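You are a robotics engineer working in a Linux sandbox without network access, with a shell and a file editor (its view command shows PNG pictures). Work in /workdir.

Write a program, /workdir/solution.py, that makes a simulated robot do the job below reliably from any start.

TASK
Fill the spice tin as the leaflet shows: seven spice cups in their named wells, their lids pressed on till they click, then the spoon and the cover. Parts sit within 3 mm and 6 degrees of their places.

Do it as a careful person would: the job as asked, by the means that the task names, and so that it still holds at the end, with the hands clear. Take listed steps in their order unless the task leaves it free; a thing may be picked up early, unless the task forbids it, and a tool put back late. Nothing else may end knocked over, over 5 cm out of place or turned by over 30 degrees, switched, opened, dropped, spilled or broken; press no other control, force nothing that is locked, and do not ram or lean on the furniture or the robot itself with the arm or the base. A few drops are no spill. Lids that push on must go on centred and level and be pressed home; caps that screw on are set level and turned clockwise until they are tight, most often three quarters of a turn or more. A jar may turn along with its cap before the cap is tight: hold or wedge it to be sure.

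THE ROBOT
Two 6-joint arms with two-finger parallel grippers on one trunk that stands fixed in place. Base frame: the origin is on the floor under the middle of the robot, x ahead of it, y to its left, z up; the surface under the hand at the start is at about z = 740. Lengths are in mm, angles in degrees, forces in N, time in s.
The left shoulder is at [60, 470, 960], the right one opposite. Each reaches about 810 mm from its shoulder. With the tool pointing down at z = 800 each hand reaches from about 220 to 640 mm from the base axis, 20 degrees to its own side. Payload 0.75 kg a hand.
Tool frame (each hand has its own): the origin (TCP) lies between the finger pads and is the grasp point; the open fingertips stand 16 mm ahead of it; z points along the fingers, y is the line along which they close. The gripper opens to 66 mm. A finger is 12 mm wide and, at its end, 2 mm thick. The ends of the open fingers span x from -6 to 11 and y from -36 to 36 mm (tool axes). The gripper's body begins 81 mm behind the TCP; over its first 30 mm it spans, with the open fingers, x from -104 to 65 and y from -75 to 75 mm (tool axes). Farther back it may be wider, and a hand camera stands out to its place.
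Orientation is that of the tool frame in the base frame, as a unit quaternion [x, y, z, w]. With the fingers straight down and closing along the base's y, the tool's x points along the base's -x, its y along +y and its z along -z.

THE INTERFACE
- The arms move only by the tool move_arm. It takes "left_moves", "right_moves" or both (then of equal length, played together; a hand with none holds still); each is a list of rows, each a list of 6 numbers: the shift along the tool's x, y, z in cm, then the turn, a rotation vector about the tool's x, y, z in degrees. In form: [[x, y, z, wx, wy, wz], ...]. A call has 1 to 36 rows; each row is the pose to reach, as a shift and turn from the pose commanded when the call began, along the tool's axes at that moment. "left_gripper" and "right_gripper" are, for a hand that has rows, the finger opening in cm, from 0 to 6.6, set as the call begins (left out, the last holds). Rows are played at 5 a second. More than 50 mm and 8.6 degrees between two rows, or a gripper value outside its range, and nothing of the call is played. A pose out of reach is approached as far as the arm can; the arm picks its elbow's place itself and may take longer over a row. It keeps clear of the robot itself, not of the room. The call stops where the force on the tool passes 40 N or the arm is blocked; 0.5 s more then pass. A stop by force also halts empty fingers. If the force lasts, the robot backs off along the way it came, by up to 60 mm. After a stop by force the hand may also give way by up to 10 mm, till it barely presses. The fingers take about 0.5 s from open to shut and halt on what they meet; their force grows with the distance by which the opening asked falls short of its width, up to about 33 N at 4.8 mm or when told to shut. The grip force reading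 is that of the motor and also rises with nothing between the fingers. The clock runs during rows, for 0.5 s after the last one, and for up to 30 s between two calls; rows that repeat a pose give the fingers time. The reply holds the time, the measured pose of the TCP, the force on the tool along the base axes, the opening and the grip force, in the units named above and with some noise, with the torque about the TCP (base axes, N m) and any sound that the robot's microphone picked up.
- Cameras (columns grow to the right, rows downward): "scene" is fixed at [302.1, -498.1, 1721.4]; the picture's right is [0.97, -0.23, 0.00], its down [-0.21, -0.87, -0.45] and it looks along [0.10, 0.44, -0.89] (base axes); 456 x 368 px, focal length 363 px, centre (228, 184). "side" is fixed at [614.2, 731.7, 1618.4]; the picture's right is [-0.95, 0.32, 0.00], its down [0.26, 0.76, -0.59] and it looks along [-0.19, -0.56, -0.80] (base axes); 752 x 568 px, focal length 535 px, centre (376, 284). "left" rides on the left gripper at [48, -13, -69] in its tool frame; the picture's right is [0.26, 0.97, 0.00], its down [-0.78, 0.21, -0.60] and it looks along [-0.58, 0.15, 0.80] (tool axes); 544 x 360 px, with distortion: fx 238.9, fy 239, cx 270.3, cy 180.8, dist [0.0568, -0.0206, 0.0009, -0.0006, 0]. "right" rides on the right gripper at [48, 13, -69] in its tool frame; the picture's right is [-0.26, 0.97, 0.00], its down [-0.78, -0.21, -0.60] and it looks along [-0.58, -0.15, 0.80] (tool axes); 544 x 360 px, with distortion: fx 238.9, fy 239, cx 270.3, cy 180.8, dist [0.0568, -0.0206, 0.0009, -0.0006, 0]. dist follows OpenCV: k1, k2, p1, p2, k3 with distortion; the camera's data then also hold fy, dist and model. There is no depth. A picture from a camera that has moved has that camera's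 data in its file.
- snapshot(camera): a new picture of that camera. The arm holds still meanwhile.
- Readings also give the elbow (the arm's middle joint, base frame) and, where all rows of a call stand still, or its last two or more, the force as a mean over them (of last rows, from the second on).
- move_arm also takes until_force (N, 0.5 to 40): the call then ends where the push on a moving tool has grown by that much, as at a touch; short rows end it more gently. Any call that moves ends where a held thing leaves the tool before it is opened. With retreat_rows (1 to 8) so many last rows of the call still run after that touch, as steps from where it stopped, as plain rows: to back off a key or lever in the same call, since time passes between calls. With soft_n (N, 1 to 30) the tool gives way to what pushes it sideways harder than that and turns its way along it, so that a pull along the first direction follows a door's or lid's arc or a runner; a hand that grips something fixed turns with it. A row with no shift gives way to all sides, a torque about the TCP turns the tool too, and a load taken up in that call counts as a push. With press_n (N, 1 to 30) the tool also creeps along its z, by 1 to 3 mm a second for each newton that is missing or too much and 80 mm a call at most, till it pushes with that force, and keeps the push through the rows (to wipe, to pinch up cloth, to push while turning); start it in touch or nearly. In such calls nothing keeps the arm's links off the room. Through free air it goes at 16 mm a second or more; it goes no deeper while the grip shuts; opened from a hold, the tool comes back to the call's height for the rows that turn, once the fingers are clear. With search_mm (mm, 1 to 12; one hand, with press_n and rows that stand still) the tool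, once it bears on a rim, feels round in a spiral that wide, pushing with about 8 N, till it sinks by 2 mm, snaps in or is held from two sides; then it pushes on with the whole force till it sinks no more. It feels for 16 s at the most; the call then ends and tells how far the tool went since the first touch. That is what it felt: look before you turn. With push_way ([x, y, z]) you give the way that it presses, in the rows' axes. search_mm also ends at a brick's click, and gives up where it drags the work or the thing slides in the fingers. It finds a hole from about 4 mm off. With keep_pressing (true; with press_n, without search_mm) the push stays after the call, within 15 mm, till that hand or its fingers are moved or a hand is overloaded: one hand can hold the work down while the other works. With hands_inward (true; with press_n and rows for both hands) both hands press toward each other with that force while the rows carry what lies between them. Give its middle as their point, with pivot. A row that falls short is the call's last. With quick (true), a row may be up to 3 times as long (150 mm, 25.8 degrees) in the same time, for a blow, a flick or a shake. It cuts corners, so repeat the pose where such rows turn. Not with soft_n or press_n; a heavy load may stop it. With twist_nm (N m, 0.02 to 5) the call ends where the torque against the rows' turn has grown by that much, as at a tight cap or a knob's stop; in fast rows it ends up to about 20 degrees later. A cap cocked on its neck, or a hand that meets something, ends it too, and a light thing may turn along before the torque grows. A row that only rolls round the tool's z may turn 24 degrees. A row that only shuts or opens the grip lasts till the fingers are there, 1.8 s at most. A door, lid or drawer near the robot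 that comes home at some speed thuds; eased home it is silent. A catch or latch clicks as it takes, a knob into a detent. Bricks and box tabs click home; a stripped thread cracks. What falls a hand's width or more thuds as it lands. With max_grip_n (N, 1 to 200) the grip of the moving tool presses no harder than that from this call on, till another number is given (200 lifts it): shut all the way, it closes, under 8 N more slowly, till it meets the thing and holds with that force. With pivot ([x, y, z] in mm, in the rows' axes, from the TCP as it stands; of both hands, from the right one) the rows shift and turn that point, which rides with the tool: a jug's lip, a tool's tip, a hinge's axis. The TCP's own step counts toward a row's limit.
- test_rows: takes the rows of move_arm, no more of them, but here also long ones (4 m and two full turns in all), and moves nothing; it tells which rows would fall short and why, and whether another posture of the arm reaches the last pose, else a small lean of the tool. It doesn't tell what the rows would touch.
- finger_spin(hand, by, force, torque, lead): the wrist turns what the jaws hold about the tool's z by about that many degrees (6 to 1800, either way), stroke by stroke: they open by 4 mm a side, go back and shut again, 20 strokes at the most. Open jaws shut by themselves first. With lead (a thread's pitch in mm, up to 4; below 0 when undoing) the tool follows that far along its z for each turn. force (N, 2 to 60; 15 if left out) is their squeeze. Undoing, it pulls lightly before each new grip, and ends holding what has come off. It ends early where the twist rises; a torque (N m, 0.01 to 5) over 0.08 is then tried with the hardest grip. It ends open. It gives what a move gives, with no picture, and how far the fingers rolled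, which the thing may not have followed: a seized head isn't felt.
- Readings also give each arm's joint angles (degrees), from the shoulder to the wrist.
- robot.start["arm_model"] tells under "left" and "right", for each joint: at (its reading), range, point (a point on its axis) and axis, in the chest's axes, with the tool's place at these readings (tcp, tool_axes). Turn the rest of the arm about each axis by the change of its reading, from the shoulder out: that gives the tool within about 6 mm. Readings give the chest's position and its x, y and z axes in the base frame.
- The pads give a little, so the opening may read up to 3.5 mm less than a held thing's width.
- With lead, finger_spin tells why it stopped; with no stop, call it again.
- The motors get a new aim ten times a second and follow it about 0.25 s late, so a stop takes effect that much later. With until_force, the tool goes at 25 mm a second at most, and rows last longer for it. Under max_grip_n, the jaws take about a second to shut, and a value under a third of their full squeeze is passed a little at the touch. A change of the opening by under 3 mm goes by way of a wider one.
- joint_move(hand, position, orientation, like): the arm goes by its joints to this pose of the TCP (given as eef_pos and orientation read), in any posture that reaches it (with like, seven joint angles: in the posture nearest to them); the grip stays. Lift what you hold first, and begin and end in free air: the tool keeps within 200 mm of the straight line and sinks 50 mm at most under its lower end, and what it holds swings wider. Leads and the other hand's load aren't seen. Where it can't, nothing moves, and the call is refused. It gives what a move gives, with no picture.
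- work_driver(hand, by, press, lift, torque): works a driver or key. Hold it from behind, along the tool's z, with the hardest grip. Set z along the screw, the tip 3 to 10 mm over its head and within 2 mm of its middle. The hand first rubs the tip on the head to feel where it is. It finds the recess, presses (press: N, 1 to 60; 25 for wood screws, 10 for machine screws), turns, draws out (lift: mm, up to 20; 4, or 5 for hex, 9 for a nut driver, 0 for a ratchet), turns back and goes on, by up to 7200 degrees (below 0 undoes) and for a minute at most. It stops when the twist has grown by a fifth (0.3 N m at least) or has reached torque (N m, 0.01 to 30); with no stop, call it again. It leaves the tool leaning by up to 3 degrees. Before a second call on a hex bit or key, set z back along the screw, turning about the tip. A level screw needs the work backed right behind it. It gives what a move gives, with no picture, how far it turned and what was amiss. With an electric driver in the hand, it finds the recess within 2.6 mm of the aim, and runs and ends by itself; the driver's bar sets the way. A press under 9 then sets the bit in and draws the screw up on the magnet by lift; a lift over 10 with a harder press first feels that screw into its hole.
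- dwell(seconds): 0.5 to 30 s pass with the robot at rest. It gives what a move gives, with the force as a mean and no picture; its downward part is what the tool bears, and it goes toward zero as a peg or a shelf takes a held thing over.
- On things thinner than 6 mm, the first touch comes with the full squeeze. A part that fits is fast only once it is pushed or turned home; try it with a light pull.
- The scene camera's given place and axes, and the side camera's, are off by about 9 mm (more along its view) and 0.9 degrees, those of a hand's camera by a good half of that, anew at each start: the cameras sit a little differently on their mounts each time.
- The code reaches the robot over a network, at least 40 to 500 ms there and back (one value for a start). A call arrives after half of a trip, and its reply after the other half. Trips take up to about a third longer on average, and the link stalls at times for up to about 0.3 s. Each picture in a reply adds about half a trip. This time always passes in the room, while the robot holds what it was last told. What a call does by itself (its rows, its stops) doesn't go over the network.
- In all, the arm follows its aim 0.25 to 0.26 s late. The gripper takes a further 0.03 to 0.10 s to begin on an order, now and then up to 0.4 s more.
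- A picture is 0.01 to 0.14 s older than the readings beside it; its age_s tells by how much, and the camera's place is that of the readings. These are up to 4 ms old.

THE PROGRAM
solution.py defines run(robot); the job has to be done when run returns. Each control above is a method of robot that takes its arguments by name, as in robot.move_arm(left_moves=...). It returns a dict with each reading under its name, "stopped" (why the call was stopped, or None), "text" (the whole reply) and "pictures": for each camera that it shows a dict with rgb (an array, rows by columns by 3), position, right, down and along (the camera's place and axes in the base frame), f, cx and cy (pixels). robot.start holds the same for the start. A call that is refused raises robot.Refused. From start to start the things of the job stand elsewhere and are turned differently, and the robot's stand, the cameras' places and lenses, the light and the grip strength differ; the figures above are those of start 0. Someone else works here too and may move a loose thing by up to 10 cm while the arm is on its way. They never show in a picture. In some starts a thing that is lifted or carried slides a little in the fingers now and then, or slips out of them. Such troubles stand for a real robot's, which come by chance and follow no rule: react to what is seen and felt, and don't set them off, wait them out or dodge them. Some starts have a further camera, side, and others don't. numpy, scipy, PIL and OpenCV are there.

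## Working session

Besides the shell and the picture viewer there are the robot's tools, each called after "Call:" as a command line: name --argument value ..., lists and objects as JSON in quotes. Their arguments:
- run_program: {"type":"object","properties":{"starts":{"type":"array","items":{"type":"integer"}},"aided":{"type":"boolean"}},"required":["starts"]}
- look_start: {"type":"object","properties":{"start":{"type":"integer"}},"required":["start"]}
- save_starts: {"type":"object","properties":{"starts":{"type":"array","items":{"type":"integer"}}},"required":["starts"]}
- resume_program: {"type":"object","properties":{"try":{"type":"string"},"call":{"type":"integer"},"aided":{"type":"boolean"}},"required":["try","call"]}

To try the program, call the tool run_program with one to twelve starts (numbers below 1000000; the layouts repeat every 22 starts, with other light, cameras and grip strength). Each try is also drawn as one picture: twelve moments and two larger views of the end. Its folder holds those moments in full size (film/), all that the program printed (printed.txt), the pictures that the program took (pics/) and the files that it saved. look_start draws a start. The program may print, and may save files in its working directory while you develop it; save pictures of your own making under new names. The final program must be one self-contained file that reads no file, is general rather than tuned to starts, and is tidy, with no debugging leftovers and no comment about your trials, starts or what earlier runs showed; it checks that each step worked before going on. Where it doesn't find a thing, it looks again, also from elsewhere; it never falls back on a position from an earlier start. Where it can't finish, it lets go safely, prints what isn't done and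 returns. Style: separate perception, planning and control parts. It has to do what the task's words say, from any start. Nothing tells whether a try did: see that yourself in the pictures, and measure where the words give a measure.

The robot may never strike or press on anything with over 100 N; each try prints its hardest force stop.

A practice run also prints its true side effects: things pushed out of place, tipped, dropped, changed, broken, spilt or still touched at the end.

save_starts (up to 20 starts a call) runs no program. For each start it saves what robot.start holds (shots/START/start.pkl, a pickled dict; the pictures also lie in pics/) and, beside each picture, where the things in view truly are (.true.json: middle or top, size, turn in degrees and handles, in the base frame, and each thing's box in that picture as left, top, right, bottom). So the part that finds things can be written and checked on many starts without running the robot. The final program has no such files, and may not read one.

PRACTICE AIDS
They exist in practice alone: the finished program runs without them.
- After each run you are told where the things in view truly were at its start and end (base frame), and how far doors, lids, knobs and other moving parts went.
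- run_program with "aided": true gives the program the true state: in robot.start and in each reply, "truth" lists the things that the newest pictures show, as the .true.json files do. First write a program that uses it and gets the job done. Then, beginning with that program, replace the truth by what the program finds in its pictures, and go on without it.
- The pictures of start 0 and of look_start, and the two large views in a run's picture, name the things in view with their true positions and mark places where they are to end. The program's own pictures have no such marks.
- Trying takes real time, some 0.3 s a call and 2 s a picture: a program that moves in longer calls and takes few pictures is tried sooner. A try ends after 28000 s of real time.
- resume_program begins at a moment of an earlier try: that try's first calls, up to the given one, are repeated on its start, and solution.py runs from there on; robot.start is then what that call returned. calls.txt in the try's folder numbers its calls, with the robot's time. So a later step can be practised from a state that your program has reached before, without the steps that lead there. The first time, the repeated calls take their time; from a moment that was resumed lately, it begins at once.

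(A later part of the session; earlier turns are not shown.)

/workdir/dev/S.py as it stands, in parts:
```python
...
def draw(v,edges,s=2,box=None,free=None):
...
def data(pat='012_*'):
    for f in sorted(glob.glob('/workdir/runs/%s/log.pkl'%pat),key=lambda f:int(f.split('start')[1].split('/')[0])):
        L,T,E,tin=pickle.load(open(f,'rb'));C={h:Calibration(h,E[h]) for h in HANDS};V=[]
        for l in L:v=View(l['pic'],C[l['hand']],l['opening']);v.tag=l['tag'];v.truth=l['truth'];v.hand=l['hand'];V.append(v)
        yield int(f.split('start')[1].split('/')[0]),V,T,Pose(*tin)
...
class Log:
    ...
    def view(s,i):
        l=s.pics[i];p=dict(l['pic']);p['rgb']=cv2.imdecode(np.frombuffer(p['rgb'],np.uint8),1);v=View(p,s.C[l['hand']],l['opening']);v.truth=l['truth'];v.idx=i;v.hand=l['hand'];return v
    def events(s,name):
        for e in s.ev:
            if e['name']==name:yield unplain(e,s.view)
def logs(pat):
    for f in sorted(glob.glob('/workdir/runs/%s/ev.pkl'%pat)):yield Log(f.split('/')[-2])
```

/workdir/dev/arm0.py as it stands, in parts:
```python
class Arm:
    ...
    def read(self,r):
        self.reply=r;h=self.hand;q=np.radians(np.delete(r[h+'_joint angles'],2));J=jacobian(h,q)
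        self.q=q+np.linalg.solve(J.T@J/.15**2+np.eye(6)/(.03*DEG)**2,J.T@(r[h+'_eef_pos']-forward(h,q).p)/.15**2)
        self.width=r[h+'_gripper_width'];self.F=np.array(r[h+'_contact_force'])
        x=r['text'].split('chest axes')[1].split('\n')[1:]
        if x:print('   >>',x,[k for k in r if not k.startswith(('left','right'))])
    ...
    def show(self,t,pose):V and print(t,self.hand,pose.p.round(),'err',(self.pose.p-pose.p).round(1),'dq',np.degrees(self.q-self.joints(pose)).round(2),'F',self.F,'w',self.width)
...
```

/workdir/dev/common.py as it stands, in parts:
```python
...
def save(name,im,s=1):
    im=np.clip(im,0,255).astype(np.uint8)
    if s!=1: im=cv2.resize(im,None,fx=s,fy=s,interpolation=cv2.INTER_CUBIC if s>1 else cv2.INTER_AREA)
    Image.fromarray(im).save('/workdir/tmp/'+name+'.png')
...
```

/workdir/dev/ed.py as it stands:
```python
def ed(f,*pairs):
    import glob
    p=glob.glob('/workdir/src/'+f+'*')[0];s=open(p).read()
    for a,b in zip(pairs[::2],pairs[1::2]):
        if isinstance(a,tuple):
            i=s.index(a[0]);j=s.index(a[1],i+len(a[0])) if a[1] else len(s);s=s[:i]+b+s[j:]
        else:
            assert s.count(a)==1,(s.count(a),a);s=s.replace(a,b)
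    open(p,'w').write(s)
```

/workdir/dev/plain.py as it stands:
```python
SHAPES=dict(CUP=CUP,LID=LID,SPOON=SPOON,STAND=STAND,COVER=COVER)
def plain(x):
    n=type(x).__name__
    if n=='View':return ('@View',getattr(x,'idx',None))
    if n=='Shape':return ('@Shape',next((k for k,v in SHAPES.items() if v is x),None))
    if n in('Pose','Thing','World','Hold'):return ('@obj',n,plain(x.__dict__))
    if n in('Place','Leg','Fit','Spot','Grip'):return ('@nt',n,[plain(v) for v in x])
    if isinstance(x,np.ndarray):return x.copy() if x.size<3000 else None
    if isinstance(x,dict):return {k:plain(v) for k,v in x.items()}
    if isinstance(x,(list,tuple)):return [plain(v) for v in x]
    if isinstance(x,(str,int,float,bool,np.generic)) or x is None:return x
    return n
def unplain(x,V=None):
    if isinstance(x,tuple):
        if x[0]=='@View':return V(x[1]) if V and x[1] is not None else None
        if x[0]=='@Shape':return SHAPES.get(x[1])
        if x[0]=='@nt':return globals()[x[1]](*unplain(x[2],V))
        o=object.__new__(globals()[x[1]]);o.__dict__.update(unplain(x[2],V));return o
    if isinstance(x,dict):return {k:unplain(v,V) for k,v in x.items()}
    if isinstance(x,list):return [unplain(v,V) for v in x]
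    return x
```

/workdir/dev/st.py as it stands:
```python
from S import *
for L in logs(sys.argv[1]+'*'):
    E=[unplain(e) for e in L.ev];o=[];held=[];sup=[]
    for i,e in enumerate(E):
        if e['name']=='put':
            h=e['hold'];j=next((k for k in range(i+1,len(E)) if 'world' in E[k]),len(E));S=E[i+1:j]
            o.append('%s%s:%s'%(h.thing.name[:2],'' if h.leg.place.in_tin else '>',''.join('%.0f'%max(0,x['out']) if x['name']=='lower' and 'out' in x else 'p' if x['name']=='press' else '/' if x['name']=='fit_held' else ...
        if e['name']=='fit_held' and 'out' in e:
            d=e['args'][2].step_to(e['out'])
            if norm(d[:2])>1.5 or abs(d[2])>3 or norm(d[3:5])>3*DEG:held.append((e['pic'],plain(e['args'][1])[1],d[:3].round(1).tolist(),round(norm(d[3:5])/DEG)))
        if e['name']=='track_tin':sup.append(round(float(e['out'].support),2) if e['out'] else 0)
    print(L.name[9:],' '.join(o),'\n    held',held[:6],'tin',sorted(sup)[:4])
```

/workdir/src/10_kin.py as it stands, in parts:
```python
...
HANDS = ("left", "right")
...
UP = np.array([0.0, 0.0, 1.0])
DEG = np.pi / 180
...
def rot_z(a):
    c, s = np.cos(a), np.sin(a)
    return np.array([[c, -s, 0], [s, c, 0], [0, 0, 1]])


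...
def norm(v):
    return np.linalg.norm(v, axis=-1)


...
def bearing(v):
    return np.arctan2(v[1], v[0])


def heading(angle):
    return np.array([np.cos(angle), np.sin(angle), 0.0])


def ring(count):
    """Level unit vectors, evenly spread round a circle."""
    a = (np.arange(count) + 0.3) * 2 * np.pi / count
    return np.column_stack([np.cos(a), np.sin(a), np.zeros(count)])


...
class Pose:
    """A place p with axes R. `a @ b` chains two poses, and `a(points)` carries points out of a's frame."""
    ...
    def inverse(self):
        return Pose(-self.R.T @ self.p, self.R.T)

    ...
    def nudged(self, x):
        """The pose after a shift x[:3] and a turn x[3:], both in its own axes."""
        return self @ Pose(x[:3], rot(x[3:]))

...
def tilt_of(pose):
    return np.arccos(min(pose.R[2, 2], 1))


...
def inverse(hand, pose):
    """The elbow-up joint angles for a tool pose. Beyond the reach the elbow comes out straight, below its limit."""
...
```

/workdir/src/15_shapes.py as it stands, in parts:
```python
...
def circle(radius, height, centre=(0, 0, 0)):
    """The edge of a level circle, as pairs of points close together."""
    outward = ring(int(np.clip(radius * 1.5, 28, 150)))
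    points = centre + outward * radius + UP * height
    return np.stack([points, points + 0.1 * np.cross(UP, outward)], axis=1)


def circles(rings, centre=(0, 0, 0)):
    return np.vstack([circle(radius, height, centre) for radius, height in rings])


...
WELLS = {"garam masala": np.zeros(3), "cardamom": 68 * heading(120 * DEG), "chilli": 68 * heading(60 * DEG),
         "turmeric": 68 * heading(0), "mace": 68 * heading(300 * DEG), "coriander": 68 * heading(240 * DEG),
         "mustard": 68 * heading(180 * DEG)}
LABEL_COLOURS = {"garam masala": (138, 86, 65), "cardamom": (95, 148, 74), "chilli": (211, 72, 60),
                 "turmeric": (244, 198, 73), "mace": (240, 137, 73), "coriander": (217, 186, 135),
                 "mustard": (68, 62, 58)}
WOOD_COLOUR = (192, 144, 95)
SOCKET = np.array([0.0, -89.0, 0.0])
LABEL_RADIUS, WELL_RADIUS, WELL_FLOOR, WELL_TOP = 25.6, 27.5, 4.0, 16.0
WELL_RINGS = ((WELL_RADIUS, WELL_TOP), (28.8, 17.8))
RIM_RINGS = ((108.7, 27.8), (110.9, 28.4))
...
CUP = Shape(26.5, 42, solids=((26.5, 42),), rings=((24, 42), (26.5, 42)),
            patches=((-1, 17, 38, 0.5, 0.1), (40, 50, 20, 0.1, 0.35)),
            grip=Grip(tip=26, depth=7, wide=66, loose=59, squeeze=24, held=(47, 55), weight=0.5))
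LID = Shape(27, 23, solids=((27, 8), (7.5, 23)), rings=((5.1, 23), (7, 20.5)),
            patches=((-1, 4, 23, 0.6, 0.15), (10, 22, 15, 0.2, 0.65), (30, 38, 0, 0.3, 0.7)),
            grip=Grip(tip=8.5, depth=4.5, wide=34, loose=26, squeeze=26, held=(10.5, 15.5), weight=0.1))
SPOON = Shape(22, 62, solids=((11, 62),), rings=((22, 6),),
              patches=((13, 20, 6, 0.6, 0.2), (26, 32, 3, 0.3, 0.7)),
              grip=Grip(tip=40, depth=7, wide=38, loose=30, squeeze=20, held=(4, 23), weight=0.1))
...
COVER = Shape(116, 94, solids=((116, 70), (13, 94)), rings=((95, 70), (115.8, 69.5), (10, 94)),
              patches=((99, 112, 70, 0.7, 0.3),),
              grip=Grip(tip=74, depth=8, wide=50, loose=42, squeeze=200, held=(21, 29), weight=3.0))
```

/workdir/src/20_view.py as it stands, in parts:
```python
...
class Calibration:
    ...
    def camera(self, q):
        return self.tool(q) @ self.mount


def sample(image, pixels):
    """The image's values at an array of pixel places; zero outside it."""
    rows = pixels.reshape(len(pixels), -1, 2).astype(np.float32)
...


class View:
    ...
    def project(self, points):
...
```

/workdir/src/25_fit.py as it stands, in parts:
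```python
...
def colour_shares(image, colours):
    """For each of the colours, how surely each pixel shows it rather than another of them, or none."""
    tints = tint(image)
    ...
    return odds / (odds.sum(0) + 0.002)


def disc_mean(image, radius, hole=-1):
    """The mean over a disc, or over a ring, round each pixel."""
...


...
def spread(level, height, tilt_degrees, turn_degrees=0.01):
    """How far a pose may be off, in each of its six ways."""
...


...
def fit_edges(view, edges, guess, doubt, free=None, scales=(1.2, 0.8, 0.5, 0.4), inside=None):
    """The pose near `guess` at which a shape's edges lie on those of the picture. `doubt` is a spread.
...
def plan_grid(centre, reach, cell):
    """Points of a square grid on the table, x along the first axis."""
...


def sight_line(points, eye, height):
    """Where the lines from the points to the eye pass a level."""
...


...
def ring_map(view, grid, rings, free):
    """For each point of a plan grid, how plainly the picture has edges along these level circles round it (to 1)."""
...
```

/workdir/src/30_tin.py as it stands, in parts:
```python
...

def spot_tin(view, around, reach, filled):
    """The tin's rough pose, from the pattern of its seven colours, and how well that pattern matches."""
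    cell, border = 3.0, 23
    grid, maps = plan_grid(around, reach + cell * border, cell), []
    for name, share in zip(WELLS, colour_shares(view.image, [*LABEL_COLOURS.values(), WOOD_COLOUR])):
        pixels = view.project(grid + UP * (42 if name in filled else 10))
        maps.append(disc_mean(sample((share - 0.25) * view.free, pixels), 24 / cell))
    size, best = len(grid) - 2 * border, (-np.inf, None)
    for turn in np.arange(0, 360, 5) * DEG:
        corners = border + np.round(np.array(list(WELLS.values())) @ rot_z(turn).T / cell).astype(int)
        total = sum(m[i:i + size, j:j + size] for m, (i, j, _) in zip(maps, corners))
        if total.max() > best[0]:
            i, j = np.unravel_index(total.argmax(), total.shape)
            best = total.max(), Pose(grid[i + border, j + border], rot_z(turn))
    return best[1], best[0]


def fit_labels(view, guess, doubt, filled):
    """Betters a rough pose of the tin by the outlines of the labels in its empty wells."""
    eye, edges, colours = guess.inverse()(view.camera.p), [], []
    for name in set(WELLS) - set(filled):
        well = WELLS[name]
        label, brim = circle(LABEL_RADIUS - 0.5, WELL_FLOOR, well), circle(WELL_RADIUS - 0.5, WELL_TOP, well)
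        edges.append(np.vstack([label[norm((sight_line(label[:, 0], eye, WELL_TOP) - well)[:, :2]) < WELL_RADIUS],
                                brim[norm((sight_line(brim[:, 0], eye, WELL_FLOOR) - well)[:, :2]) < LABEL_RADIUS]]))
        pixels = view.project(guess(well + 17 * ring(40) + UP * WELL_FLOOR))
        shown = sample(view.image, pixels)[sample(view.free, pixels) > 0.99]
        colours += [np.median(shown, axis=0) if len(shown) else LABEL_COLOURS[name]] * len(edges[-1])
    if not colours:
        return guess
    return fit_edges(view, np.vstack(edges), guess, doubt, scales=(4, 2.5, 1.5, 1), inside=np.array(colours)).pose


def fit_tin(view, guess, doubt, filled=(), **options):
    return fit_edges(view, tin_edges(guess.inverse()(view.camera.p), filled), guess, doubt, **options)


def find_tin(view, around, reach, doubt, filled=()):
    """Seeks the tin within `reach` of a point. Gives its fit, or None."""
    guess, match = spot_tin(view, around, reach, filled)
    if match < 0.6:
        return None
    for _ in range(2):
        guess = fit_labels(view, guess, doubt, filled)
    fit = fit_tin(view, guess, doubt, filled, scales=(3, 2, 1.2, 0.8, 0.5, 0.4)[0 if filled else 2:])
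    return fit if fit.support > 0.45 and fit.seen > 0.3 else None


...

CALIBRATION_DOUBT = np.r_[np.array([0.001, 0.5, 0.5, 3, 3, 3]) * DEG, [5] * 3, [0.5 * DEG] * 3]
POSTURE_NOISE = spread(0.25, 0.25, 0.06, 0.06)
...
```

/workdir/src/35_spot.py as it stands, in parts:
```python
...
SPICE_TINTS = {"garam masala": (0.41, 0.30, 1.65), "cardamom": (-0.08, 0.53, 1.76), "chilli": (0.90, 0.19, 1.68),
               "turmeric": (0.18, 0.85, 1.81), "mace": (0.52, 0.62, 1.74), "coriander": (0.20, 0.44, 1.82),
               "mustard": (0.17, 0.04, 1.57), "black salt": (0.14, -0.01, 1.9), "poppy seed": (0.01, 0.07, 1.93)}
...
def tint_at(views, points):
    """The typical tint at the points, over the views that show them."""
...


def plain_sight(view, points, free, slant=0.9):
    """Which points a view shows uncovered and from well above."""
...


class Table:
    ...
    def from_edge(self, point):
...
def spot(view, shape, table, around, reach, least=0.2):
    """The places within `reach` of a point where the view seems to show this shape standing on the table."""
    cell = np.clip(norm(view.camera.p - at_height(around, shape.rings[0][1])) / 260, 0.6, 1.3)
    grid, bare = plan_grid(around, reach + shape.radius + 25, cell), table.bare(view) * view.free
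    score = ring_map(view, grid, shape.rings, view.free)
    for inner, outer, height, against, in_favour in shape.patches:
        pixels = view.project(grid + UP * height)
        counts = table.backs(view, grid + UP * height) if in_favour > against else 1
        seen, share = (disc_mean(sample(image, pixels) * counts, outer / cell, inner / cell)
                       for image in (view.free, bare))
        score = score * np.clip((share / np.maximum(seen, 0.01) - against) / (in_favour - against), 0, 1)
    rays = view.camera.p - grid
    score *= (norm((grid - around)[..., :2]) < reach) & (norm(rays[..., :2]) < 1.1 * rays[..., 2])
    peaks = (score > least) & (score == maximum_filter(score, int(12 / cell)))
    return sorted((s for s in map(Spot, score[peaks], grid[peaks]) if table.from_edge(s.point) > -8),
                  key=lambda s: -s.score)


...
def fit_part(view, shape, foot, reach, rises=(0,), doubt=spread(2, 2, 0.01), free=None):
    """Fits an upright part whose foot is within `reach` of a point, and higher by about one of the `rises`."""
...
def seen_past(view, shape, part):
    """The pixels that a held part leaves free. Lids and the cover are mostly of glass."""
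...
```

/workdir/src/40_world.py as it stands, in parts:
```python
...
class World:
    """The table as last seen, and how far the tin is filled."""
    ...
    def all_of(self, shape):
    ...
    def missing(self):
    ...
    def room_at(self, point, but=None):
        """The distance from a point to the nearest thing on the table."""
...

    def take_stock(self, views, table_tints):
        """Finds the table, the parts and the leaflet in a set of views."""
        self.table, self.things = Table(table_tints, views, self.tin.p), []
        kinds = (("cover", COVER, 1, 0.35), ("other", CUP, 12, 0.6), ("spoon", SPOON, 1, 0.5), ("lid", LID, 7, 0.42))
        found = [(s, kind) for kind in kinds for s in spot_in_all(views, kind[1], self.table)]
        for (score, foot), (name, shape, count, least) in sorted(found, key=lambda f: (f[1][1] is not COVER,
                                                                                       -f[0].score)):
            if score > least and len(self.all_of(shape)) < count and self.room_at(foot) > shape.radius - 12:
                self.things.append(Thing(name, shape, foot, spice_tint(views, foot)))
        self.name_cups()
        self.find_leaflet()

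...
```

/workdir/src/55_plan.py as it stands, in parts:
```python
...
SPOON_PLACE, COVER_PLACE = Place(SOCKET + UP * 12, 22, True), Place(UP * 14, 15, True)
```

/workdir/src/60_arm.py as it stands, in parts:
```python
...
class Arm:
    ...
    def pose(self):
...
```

View /workdir/tmp/a.png

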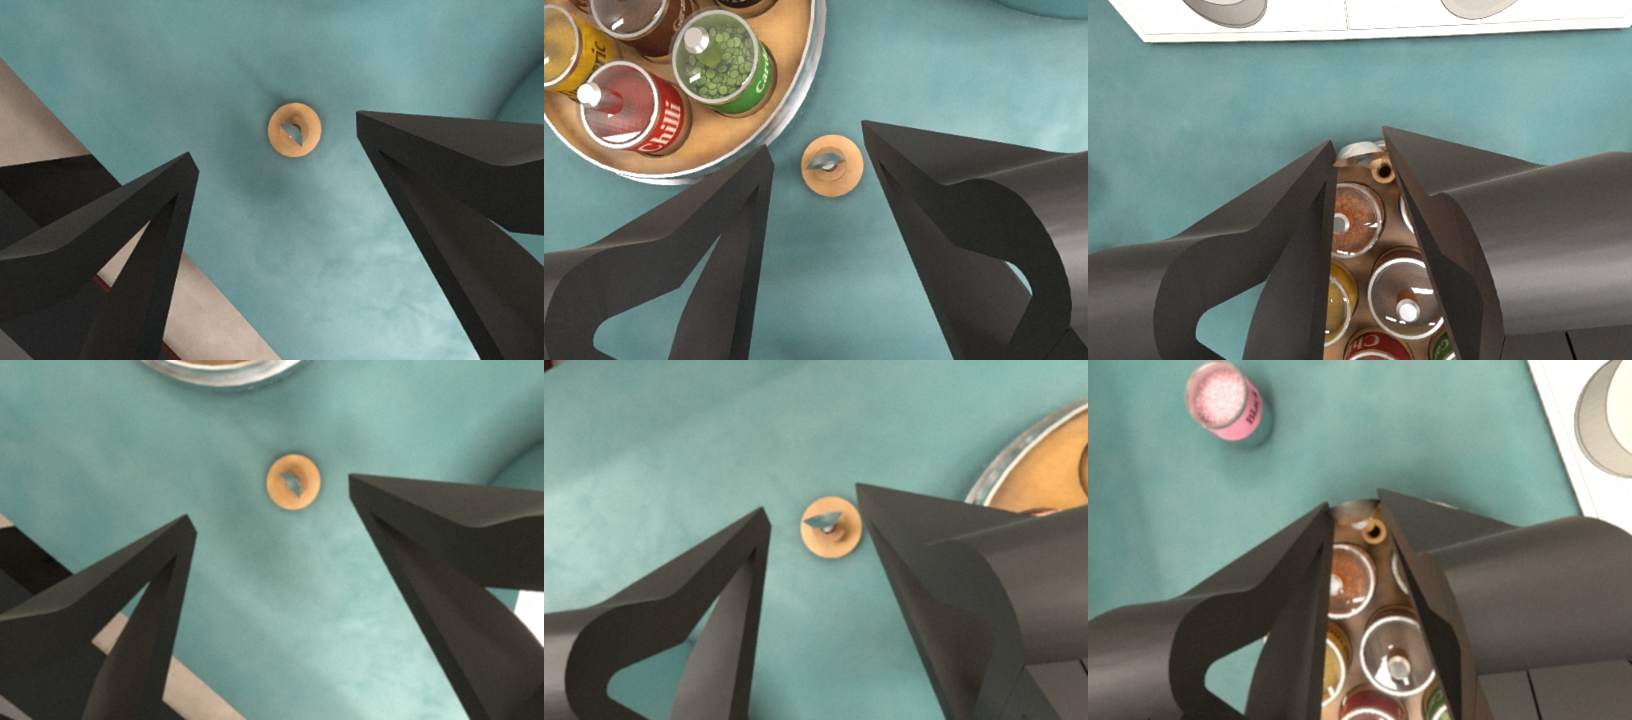

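```bash
cd /workdir/dev && cp -r ../src ../tmp/src_bak1 && python - <<'E'
from ed import ed
ed('30',
("def spot_tin(","def fit_labels"),
'''def best_placing(grid, marks, turns):
    """The level pose on a plan grid at which the marks, each a point of the tin and a map, add up to the most."""
    cell, best = grid[1, 0, 0] - grid[0, 0, 0], (-np.inf, None)
    points = np.array([point for point, _ in marks]) / cell
    border = int(norm(points).max()) + 1
    size = len(grid) - 2 * border
    for turn in turns:
        corners = border + np.round(points @ rot_z(turn).T).astype(int)
        total = sum(scores[i:i + size, j:j + size] for (_, scores), (i, j, _) in zip(marks, corners))
        if total.max() > best[0]:
            i, j = np.unravel_index(total.argmax(), total.shape)
            best = total.max(), Pose(grid[i + border, j + border], rot_z(turn))
    return best


''',
("def fit_labels","def fit_tin"),
'''def fit_labels(view, guess, doubt):
    """Betters a rough pose of the empty tin by the outlines of the labels in its wells."""
    eye, edges, colours = guess.inverse()(view.camera.p), [], []
    for name, well in WELLS.items():
        label, brim = circle(LABEL_RADIUS - 0.5, WELL_FLOOR, well), circle(WELL_RADIUS - 0.5, WELL_TOP, well)
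        edges.append(np.vstack([label[norm((sight_line(label[:, 0], eye, WELL_TOP) - well)[:, :2]) < WELL_RADIUS],
                                brim[norm((sight_line(brim[:, 0], eye, WELL_FLOOR) - well)[:, :2]) < LABEL_RADIUS]]))
        pixels = view.project(guess(well + 17 * ring(40) + UP * WELL_FLOOR))
        shown = sample(view.image, pixels)[sample(view.free, pixels) > 0.99]
        colours += [np.median(shown, axis=0) if len(shown) else LABEL_COLOURS[name]] * len(edges[-1])
    return fit_edges(view, np.vstack(edges), guess, doubt, scales=(4, 2.5, 1.5, 1), inside=np.array(colours)).pose


''',
("def find_tin(","CALIBRATION_DOUBT ="),
'''def find_tin(view, around, reach):
    """Seeks the empty tin by the pattern of its seven colours; the view need not be calibrated. May give None."""
    cell, doubt = 3.0, spread(30, 20, 5, 10)
    grid = plan_grid(around, reach + 70, cell)
    pixels, shares = view.project(grid + UP * 10), colour_shares(view.image, [*LABEL_COLOURS.values(), WOOD_COLOUR])
    marks = [(well, disc_mean(sample((share - 0.25) * view.free, pixels), 24 / cell))
             for well, share in zip(WELLS.values(), shares)]
    match, guess = best_placing(grid, marks, np.arange(0, 360, 5) * DEG)
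    if match < 0.6:
        return None
    fit = fit_tin(view, fit_labels(view, fit_labels(view, guess, doubt), doubt), doubt)
    return fit if fit.support > 0.45 and fit.seen > 0.3 else None


def track_tin(view, last, filled, free):
    """Fits the tin at its last pose, or else wherever near that its round edges show. May give None."""
    doubt = spread(4, 2, 0.5, 3)
    fits = [fit_tin(view, last, doubt, filled, free=free)]
    if fits[0].support < 0.65:
        grid = plan_grid(last.p, 260, 1.5)
        cups = ring_map(view, grid + UP * WELL_FLOOR, CUP.rings, free)
        wells = ring_map(view, grid, (WELL_RINGS[0], (LABEL_RADIUS, WELL_FLOOR)), free)
        marks = [(well, cups if name in filled else wells) for name, well in WELLS.items()]
        marks.append((np.zeros(3), 3 * ring_map(view, grid, RIM_RINGS, free)))
        _, guess = best_placing(grid, marks, bearing(last.R[:, 0]) + np.arange(-27, 28, 1.5) * DEG)
        fits.append(fit_tin(view, guess, doubt, filled, free=free, scales=(2, 1.2, 0.8, 0.5, 0.4)))
    return max((fit for fit in fits if fit.support > 0.45 and fit.seen > 0.2), key=lambda f: f.support, default=None)


''',
"def fit_tin(view, guess, doubt, filled=(), **options):","def fit_tin(view, guess, doubt, filled=(), **options):")
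E
cat > t21.py <<'E'
from S import *
cv2.setNumThreads(1)
rng=np.random.default_rng(int(sys.argv[1]))
for L in list(logs('016*'))[int(sys.argv[1])::2]:
    o=[];t0=time.time();n=0
    for e in L.events('track_tin'):
        v,last,filled,free=e['args'];free=v.free
        k=max(i for i,x in enumerate(L.ev) if x['call']<=e['call'] and x['name']=='fit_held') if any(x['name']=='fit_held' and x['pic']==e['pic'] for x in L.ev) else None
        sh=''
        if k is not None:h=unplain(L.ev[k]);free=seen_past(v,h['args'][1],h['out']);sh=plain(h['args'][1])[1][:2]
        ref=e['out']
        g=last.nudged(np.r_[heading(rng.uniform(0,7))*rng.uniform(5,110),0,0,rng.uniform(-20,20)*DEG])
        f=track_tin(v,g,filled,free);n+=1
        if f is None:o.append('v%d%s none(ref %s)'%(v.idx,sh,ref and '%.2f/%.2f'%(ref.support,ref.seen)))
        elif ref is None or norm(f.pose.p-ref.pose.p)>1:o.append('v%d%s OFF %s %.2f/%.2f ref %s'%(v.idx,sh,(f.pose.p-(ref.pose if ref else last).p).round(1),f.support,f.seen,ref and '%.2f/%.2f'%(ref.support,ref.seen)))
    print(L.name,n,'%.2fs'%((time.time()-t0)/n),'; '.join(o))
E
python t21.py 0 > ../tmp/o0 & python t21.py 1 > ../tmp/o1; wait; cat ../tmp/o0 ../tmp/o1
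```

```text
016_start1 30 0.20s v46CU none(ref 0.73/0.19); v50CU none(ref 0.82/0.19); v66LI none(ref 0.90/0.19); v87SP OFF [ 0.7  0.9 -0.5] 0.71/0.39 ref 0.69/0.39
016_start2 31 0.20s v64LI OFF [ 0.7 -0.3  1.6] 0.65/0.24 ref 0.65/0.24; v99SP none(ref None)
016_start4 30 0.19s v68CU none(ref 0.81/0.18); v80LI OFF [-0.4  0.9  0. ] 0.46/0.34 ref 0.62/0.34; v88LI none(ref 0.82/0.28)
016_start6 30 0.19s v62CU none(ref 0.77/0.12)
016_start10 29 0.20s v99SP none(ref None)
016_start3 30 0.20s v50CU none(ref 0.81/0.18)
016_start5 34 0.20s v66CU none(ref 0.82/0.20); v112SP none(ref 0.86/0.14)
016_start8 38 0.20s v38CU none(ref 0.51/0.19); v46CU OFF [-0.9  0.1 -1.2] 0.59/0.20 ref 0.68/0.20; v88LI none(ref 0.98/0.19)
```

```bash
cd /workdir/dev && python - <<'E'
from ed import ed
ed('30',
("def track_tin(","CALIBRATION_DOUBT ="),
'''def track_tin(view, last, filled, free):
    """Fits the tin at its last pose, or else wherever near that its round edges show. May give None."""
    doubt = spread(4, 2, 0.5, 3)
    near = fit_tin(view, last, doubt, filled, free=free)
    if near.support > 0.65 and near.seen > 0.1:
        return near
    grid = plan_grid(last.p, 260, 1.5)
    cups = ring_map(view, grid + UP * WELL_FLOOR, CUP.rings, free)
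    wells = ring_map(view, grid, (WELL_RINGS[0], (LABEL_RADIUS, WELL_FLOOR)), free)
    marks = [(well, cups if name in filled else wells) for name, well in WELLS.items()]
    marks.append((np.zeros(3), 3 * ring_map(view, grid, RIM_RINGS, free)))
    _, guess = best_placing(grid, marks, bearing(last.R[:, 0]) + np.arange(-27, 28, 1.5) * DEG)
    far = fit_tin(view, guess, doubt, filled, free=free, scales=(2, 1.2, 0.8, 0.5, 0.4))
    return max((f for f in (near, far) if f.support > 0.45 and f.seen > 0.2), key=lambda f: f.support, default=None)


''')
E
python st.py 016 | cut -c1-250
python - <<'E'
from S import *
ims=[]
for L in list(logs('016*'))+list(logs('014*'))+list(logs('015*')):
    C=[e for e in L.events('check')]
    for a,b in zip(C,C[1:]):
        if b['args'][1].name=='spoon':
            for e in (a,b):
                v=L.view(e['pic']+1);tin=e['world'].tin
                f=track_tin(v,tin,list(WELLS),v.free);tin=f.pose
                ims.append(draw(v,np.zeros((0,3)),3,(tin(SOCKET+UP*45),40)))
                print(L.name,e['args'][1].name,round(f.support,2),round(f.seen,2))
        if b['args'][1].name=='cover':
            v=L.view(b['pic']+1);tin=b['world'].tin;f=fit_part(v,COVER,tin(COVER_PLACE.foot),8,rises=(0,5,10),doubt=spread(3,3,3));print('  cover',f.pose.p-tin(COVER_PLACE.foot),tilt_of(f.pose)/DEG,f.support,f.seen)
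save('a',grid(ims,6))
E
```

```text
1 ga:2 ca:13p2 ch:2 tu:2 ma:12p2 co:1 mu:2 li:1pp li:2pp li:2p li:2p li:3p li:1p li:3p sp:1 co:2 
    held [] tin [0.62, 0.62, 0.63, 0.64]
10 ga:2 ca>:1 ca:2 ch:1 tu:12p1 ma:1 co:1 mu>:2 mu:2 li:1p li:1p li:2pp li:1p li:2pp li:1p li:2p sp: sp>:0 
    held [] tin [0, 0.55, 0.56, 0.6]
2 ga:1 ca:1 ch:1 tu:2 ma:2 co>:1 co:2 mu>:1 mu:1 li:1p li:2p li:2p li:3pp li:2pp li:1p li:2p sp: sp>:0 
    held [] tin [0, 0.64, 0.64, 0.65]
3 ga:2 ca:2 ch:2 tu:3 ma:2 co:1 mu:1 li:2p li:0p li:2p li:2p li:1p li:0pp li:1p sp:0 co:2 
    held [(82, 'LID', [1.5, -1.7, -0.0], 0)] tin [0.62, 0.64, 0.67, 0.67]
4 ga:1 ca:1 ch:2 tu:3 ma:2 co:9p0 mu:2 li:1p li:1p li:3p li:3p li:2p li:3p li:1pp sp:0 co:2 
    held [(64, 'CUP', [-0.0, 0.2, 3.1], 1), (68, 'CUP', [-1.7, 0.7, -1.7], 0)] tin [0.62, 0.63, 0.67, 0.68]
5 ga:1 ca>:2 ca:1 ch:1 tu:11p1 ma:11p1 co:1 mu:1 li:1pp li:1pp li:2p li:2pp li:0pp li:1pp li:1pp sp:0 co:0 
    held [] tin [0.63, 0.64, 0.65, 0.67]
6 ga:1 ca:1 ch:2 tu:3p2 ma:1 co:1 mu:1 li:2p li:1p li:1p li:0p li:1p li:1p li:1p sp:0 co:1 
    held [(54, 'CUP', [-0.3, -1.9, 0.8], 2)] tin [0.5, 0.61, 0.67, 0.69]
8 ga:2 ca:2 ch:13p3 tu:2 ma:12p1 co:2 mu:1 li:2pp li:0p li:1p li:1p li:2p li>:2 li:1p li>:1 li:6ppppp sp:1 
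    held [] tin [0.51, 0.55, 0.58, 0.59]
016_start1 lid 0.76 0.68
016_start1 spoon 0.69 0.58
  cover [-0.72  1.14  0.01] 0.08052231168698086 0.9748743718592965 0.621875
016_start3 lid 0.77 0.71
016_start3 spoon 0.74 0.48
  cover [ 1.24 -0.13  0.18] 0.3973496248791995 0.9273743016759777 0.559375
016_start4 lid 0.82 0.67
016_start4 spoon 0.79 0.5
  cover [0.6  0.63 0.39] 0.06397880291917848 0.9142857142857143 0.65625
016_start5 lid 0.81 0.78
016_start5 spoon 0.71 0.51
  cover [0.99 0.56 0.22] 0.22347333732528715 0.8333333333333334 0.6
016_start6 lid 0.79 0.62
016_start6 spoon 0.75 0.44
  cover [ 0.07 -0.15  0.63] 0.1447472454605948 0.9375 0.55
016_start8 lid 0.75 0.41
016_start8 spoon 0.74 0.54
014_start0 lid 0.7 0.47
014_start0 spoon 0.69 0.55
  cover [ 0.91 -1.08  0.57] 0.2112863774924173 0.935672514619883 0.534375
```

View /workdir/tmp/a.png

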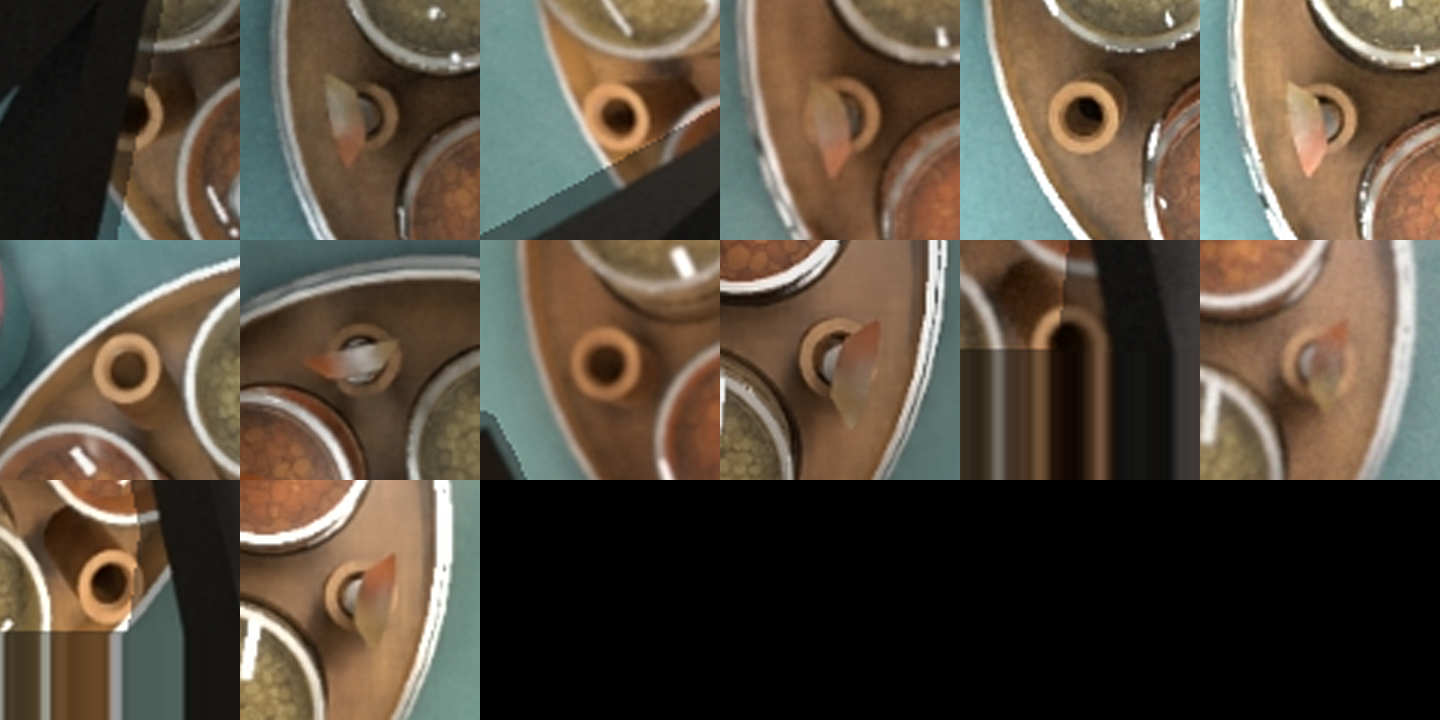

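```bash
cd /workdir/dev && python - <<'E'
from ed import ed
ed('40','''("other", CUP, 12, 0.6), ("spoon", SPOON, 1, 0.5)''','''("other", CUP, 12, 0.45), ("spoon", SPOON, 1, 0.6)''',
'''        cups, names = self.all_of(CUP), list(SPICE_TINTS)
''','''        cups, names = self.all_of(CUP)[:len(SPICE_TINTS)], list(SPICE_TINTS)
''')
E
cat > t22.py <<'E'
from S import *
cv2.setNumThreads(1)
def sets():
    if sys.argv[1]=='012':
        for n,V,T,tin in data():yield n,[v for v in V if v.tag in ('seek','survey','calib')],tin
    else:
        for L in logs(sys.argv[1]+'*'):
            e=next(e for e in L.ev if e['name']=='take_stock');yield L.name[9:],[L.view(i) for i in range(e['pic']+1)],unplain(e['world']).tin
import S
_s=S.spot_in_all;R={}
def sia(v,sh,t):R[sh]=_s(v,sh,t);return R[sh]
S.spot_in_all=sia;ims=[]
for n,V,tin in sets():
    w=World();w.tin=tin;w.take_stock(V,{h:tint_at([v for v in V if v.hand==h][:8],tin.p+ring(60)*145) for h in HANDS})
    for s,f in R[LID]:
        t=any(t.foot is f for t in w.things)
        if (t and s<0.56) or (not t and s>0.36 and w.room_at(f)>15):
            vs=sorted([(max([x.score for x in spot(v,LID,w.table,f,9)],default=0),i) for i,v in enumerate(V) if plain_sight(v,f+circles(LID.rings)[:,0],v.free,1.1).mean()>.5])[::-1]
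            print(n,t,'%.2f'%s,f,[round(float(a),2) for a,_ in vs])
            im=draw(V[vs[0][1]],f+circle(27,8),3,(f+UP*10,35));cv2.putText(im,'%s %s %.2f'%(n,t,s),(3,15),0,.5,(255,255,0));ims.append(im)
save(sys.argv[2],grid(ims,7))
E
python t22.py 012 a > ../tmp/o0 & python t22.py 016 b > ../tmp/o1; wait; cat ../tmp/o0 ../tmp/o1; python - <<'E'
from common import *
a,b=[np.array(Image.open('/workdir/tmp/%s.png'%k)) for k in 'ab'];save('a',np.vstack([a,b]))
E
```

```text
0 False 0.38 [710.05 681.37 740.  ] [0.72, 0.37, 0.23]
0 False 0.36 [ 545.36 -517.69  740.  ] [0.48, 0.4]
2 False 0.40 [456.91 636.16 740.  ] [0.56]
2 False 0.37 [409.98 637.39 740.  ] [0.52]
2 False 0.36 [ 690.67 -570.    740.  ] [0.52, 0.47, 0.33, 0.27]
5 False 0.44 [438.49 594.49 740.  ] [0.61, 0.47, 0.0]
5 False 0.41 [714.07 588.33 740.  ] [0.75, 0.42, 0.23, 0.0]
8 False 0.54 [725.46 680.55 740.  ] [0.67, 0.62]
8 False 0.38 [ 294.35 -104.28  740.  ] [0.48, 0.43, 0.43, 0.0]
10 True 0.49 [ 230.93 -290.52  740.  ] [0.69]
10 True 0.42 [ 227.56 -401.87  740.  ] [0.54, 0.45]
11 False 0.38 [ 462.88 -464.59  740.  ] [0.54]
1 False 0.45 [661.02 636.23 740.  ] [0.81, 0.25]
10 True 0.46 [639.06 586.72 740.  ] [0.67, 0.4, 0.0]
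10 False 0.39 [188.65  81.68 740.  ] [0.56]
2 False 0.42 [488.37 636.82 740.  ] [0.6]
2 False 0.39 [436.65 636.82 740.  ] [0.55]
2 False 0.36 [796.25 631.89 740.  ] [0.51]
3 False 0.47 [547.49 640.25 740.  ] [0.8, 0.28]
3 False 0.37 [381.74 644.28 740.  ] [0.51]
4 True 0.54 [ 505.67 -427.61  740.  ] [1.09, 1.04, 0.69, 0.0, 0.0]
4 False 0.45 [639.64 646.82 740.  ] [0.73, 0.4]
4 False 0.41 [233.91  96.94 740.  ] [0.67, 0.25]
4 False 0.41 [403.26 640.85 740.  ] [0.5, 0.5]
4 False 0.40 [ 648.43 -557.74  740.  ] [0.55, 0.3]
4 False 0.37 [449.6 645.6 740. ] [0.51, 0.42]
5 False 0.42 [735.16 587.44 740.  ] [0.65, 0.37]
6 False 0.37 [183.53 345.48 740.  ] [0.53, 0.0]
6 False 0.37 [ 613.08 -455.01  740.  ] [0.52, 0.0, 0.0]
8 False 0.43 [527.6  687.86 740.  ] [0.59, 0.24]
8 False 0.41 [726.92 689.11 740.  ] [0.57]
8 False 0.36 [ 687.37 -515.95  740.  ] [0.47, 0.46]
```

View /workdir/tmp/a.png

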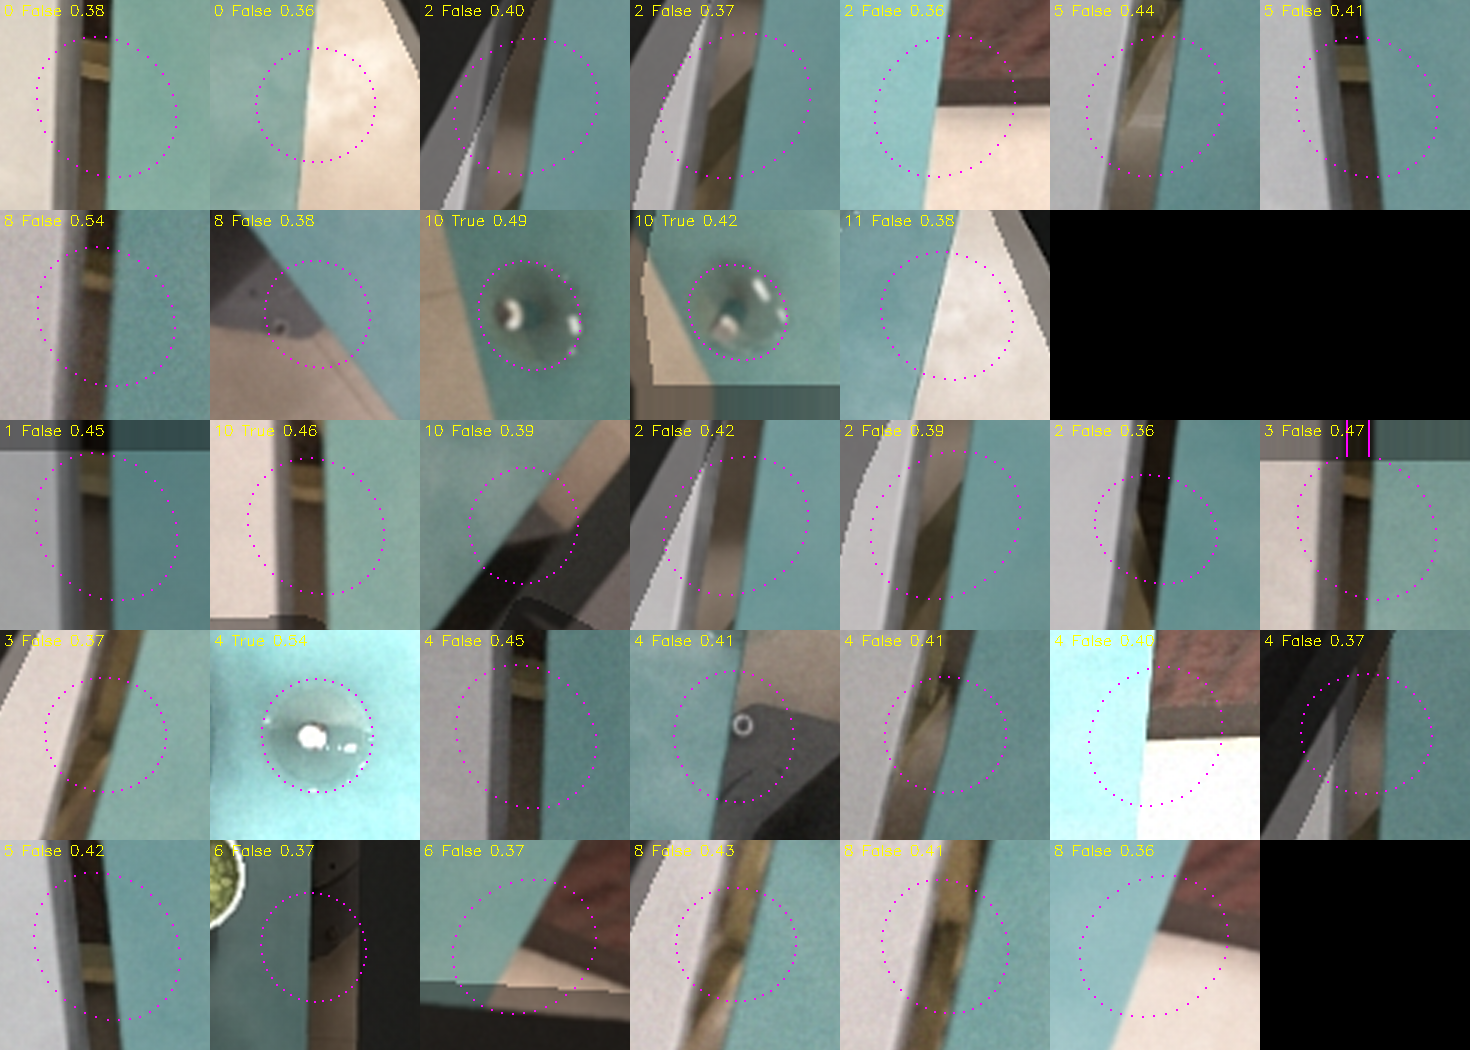

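```bash
cd /workdir/dev && python - <<'E'
from ed import ed
ed('35','''    return sorted((s for s in map(Spot, score[peaks], grid[peaks]) if table.from_edge(s.point) > -8),
                  key=lambda s: -s.score)
''','''    points = grid[peaks]
    scores = score[peaks] * [min(0.6 + table.from_edge(point) / 25, 1) for point in points]
    return sorted((s for s in map(Spot, scores, points) if s.score > least), key=lambda s: -s.score)
''')
s=open('t22.py').read().replace("(t and s<0.56) or (not t and s>0.36","(t and (s<0.6 or w.table.from_edge(f)<20)) or (not t and s>0.26").replace("'%.2f'%s,f,","'%.2f'%s,f,round(w.table.from_edge(f)),").replace("    for s,f in R[LID]:","    if w.missing():print(n,w.missing())\n    for s,f in R[LID]:")
open('t22.py','w').write(s)
E
python t22.py 012 a > ../tmp/o0 & python t22.py 016 b > ../tmp/o1; wait; cat ../tmp/o0 ../tmp/o1; grep -c TAKE_STOCK ../runs/016*/trace.txt; grep "BRING lid" ../runs/016_start10/trace.txt
```

```text
0 True 0.82 [ 302.56 -377.51  740.  ] 13 [1.11, 0.94, 0.81]
0 False 0.27 [714.   249.93 740.  ] 201 [0.34, 0.33, 0.32, 0.27, 0.25]
2 False 0.31 [708.44 227.83 740.  ] 191 [0.38, 0.37, 0.34, 0.34, 0.29]
5 False 0.26 [746.82 167.45 740.  ] 152 [0.37, 0.32, 0.26, 0.0, 0.0]
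8 False 0.31 [754.35 416.72 740.  ] 175 [0.42, 0.4, 0.37, 0.29, 0.22]
8 False 0.28 [725.46 680.55 740.  ] 2 [0.45, 0.23]
10 True 0.49 [ 230.93 -290.52  740.  ] 37 [0.69]
10 True 0.42 [ 227.56 -401.87  740.  ] 32 [0.54, 0.45]
10 False 0.30 [641.65 579.72 740.  ] 6 [0.38, 0.36]
10 False 0.28 [657.95 184.73 740.  ] 210 [0.34, 0.33, 0.32, 0.31]
10 False 0.27 [ 673.62 -235.65  740.  ] 164 [0.36, 0.32, 0.31, 0.23]
10 False 0.26 [202.72 -20.56 740.  ] 14 [0.33, 0.28, 0.0]
11 False 0.27 [672.95 -73.1  740.  ] 151 [0.33, 0.3, 0.25]
1 False 0.29 [661.02 636.23 740.  ] 0 [0.47, 0.21]
10 ['lid']
10 False 0.32 [638.16 577.99 740.  ] 8 [0.4, 0.37, 0.0]
10 False 0.31 [252.31  22.93 740.  ] 64 [0.45, 0.0]
10 False 0.30 [656.18 184.2  740.  ] 228 [0.38, 0.35, 0.34, 0.33, 0.33, 0.31]
10 False 0.28 [ 671.92 -233.69  740.  ] 212 [0.39, 0.35, 0.26, 0.0]
2 False 0.28 [687.94 624.14 740.  ] 5 [0.39]
2 False 0.26 [706.04 222.22 740.  ] 226 [0.34, 0.33, 0.29, 0.23]
3 False 0.30 [634.04 -26.9  740.  ] 153 [0.4, 0.4, 0.24, 0.23]
4 True 0.55 [243.42  32.09 740.  ] 7 [0.91, 0.64, 0.43]
4 True 0.54 [ 505.67 -427.61  740.  ] 124 [1.09, 1.04, 0.69, 0.0, 0.0]
4 False 0.31 [ 689.15 -177.14  740.  ] 205 [0.41, 0.35, 0.33, 0.31]
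4 False 0.27 [233.91  96.94 740.  ] -2 [0.36, 0.0]
4 False 0.26 [ 682.49 -547.71  740.  ] 4 [0.38, 0.23, 0.0]
5 False 0.28 [ 623.53 -603.01  740.  ] 8 [0.39]
8 False 0.28 [754.32 421.27 740.  ] 188 [0.38, 0.33, 0.27, 0.0]
../runs/016_start1/trace.txt:1
../runs/016_start10/trace.txt:2
../runs/016_start2/trace.txt:1
../runs/016_start3/trace.txt:1
../runs/016_start4/trace.txt:4
../runs/016_start5/trace.txt:1
../runs/016_start6/trace.txt:3
../runs/016_start8/trace.txt:1
 496  249  BRING lid[ 294.1 -131.7  740. ]
 526  268  BRING lid[ 323.9 -360.4  740. ]
 558  287  BRING lid[ 322.6 -268.5  740. ]
 590  307  BRING lid[ 310.3 -455.5  740. ]
 621  326  BRING lid[ 231.  -290.8  740. ]
 657  349  BRING lid[ 227.3 -400.9  740. ]
 692  369  BRING lid[251.5  23.4 740. ]
```

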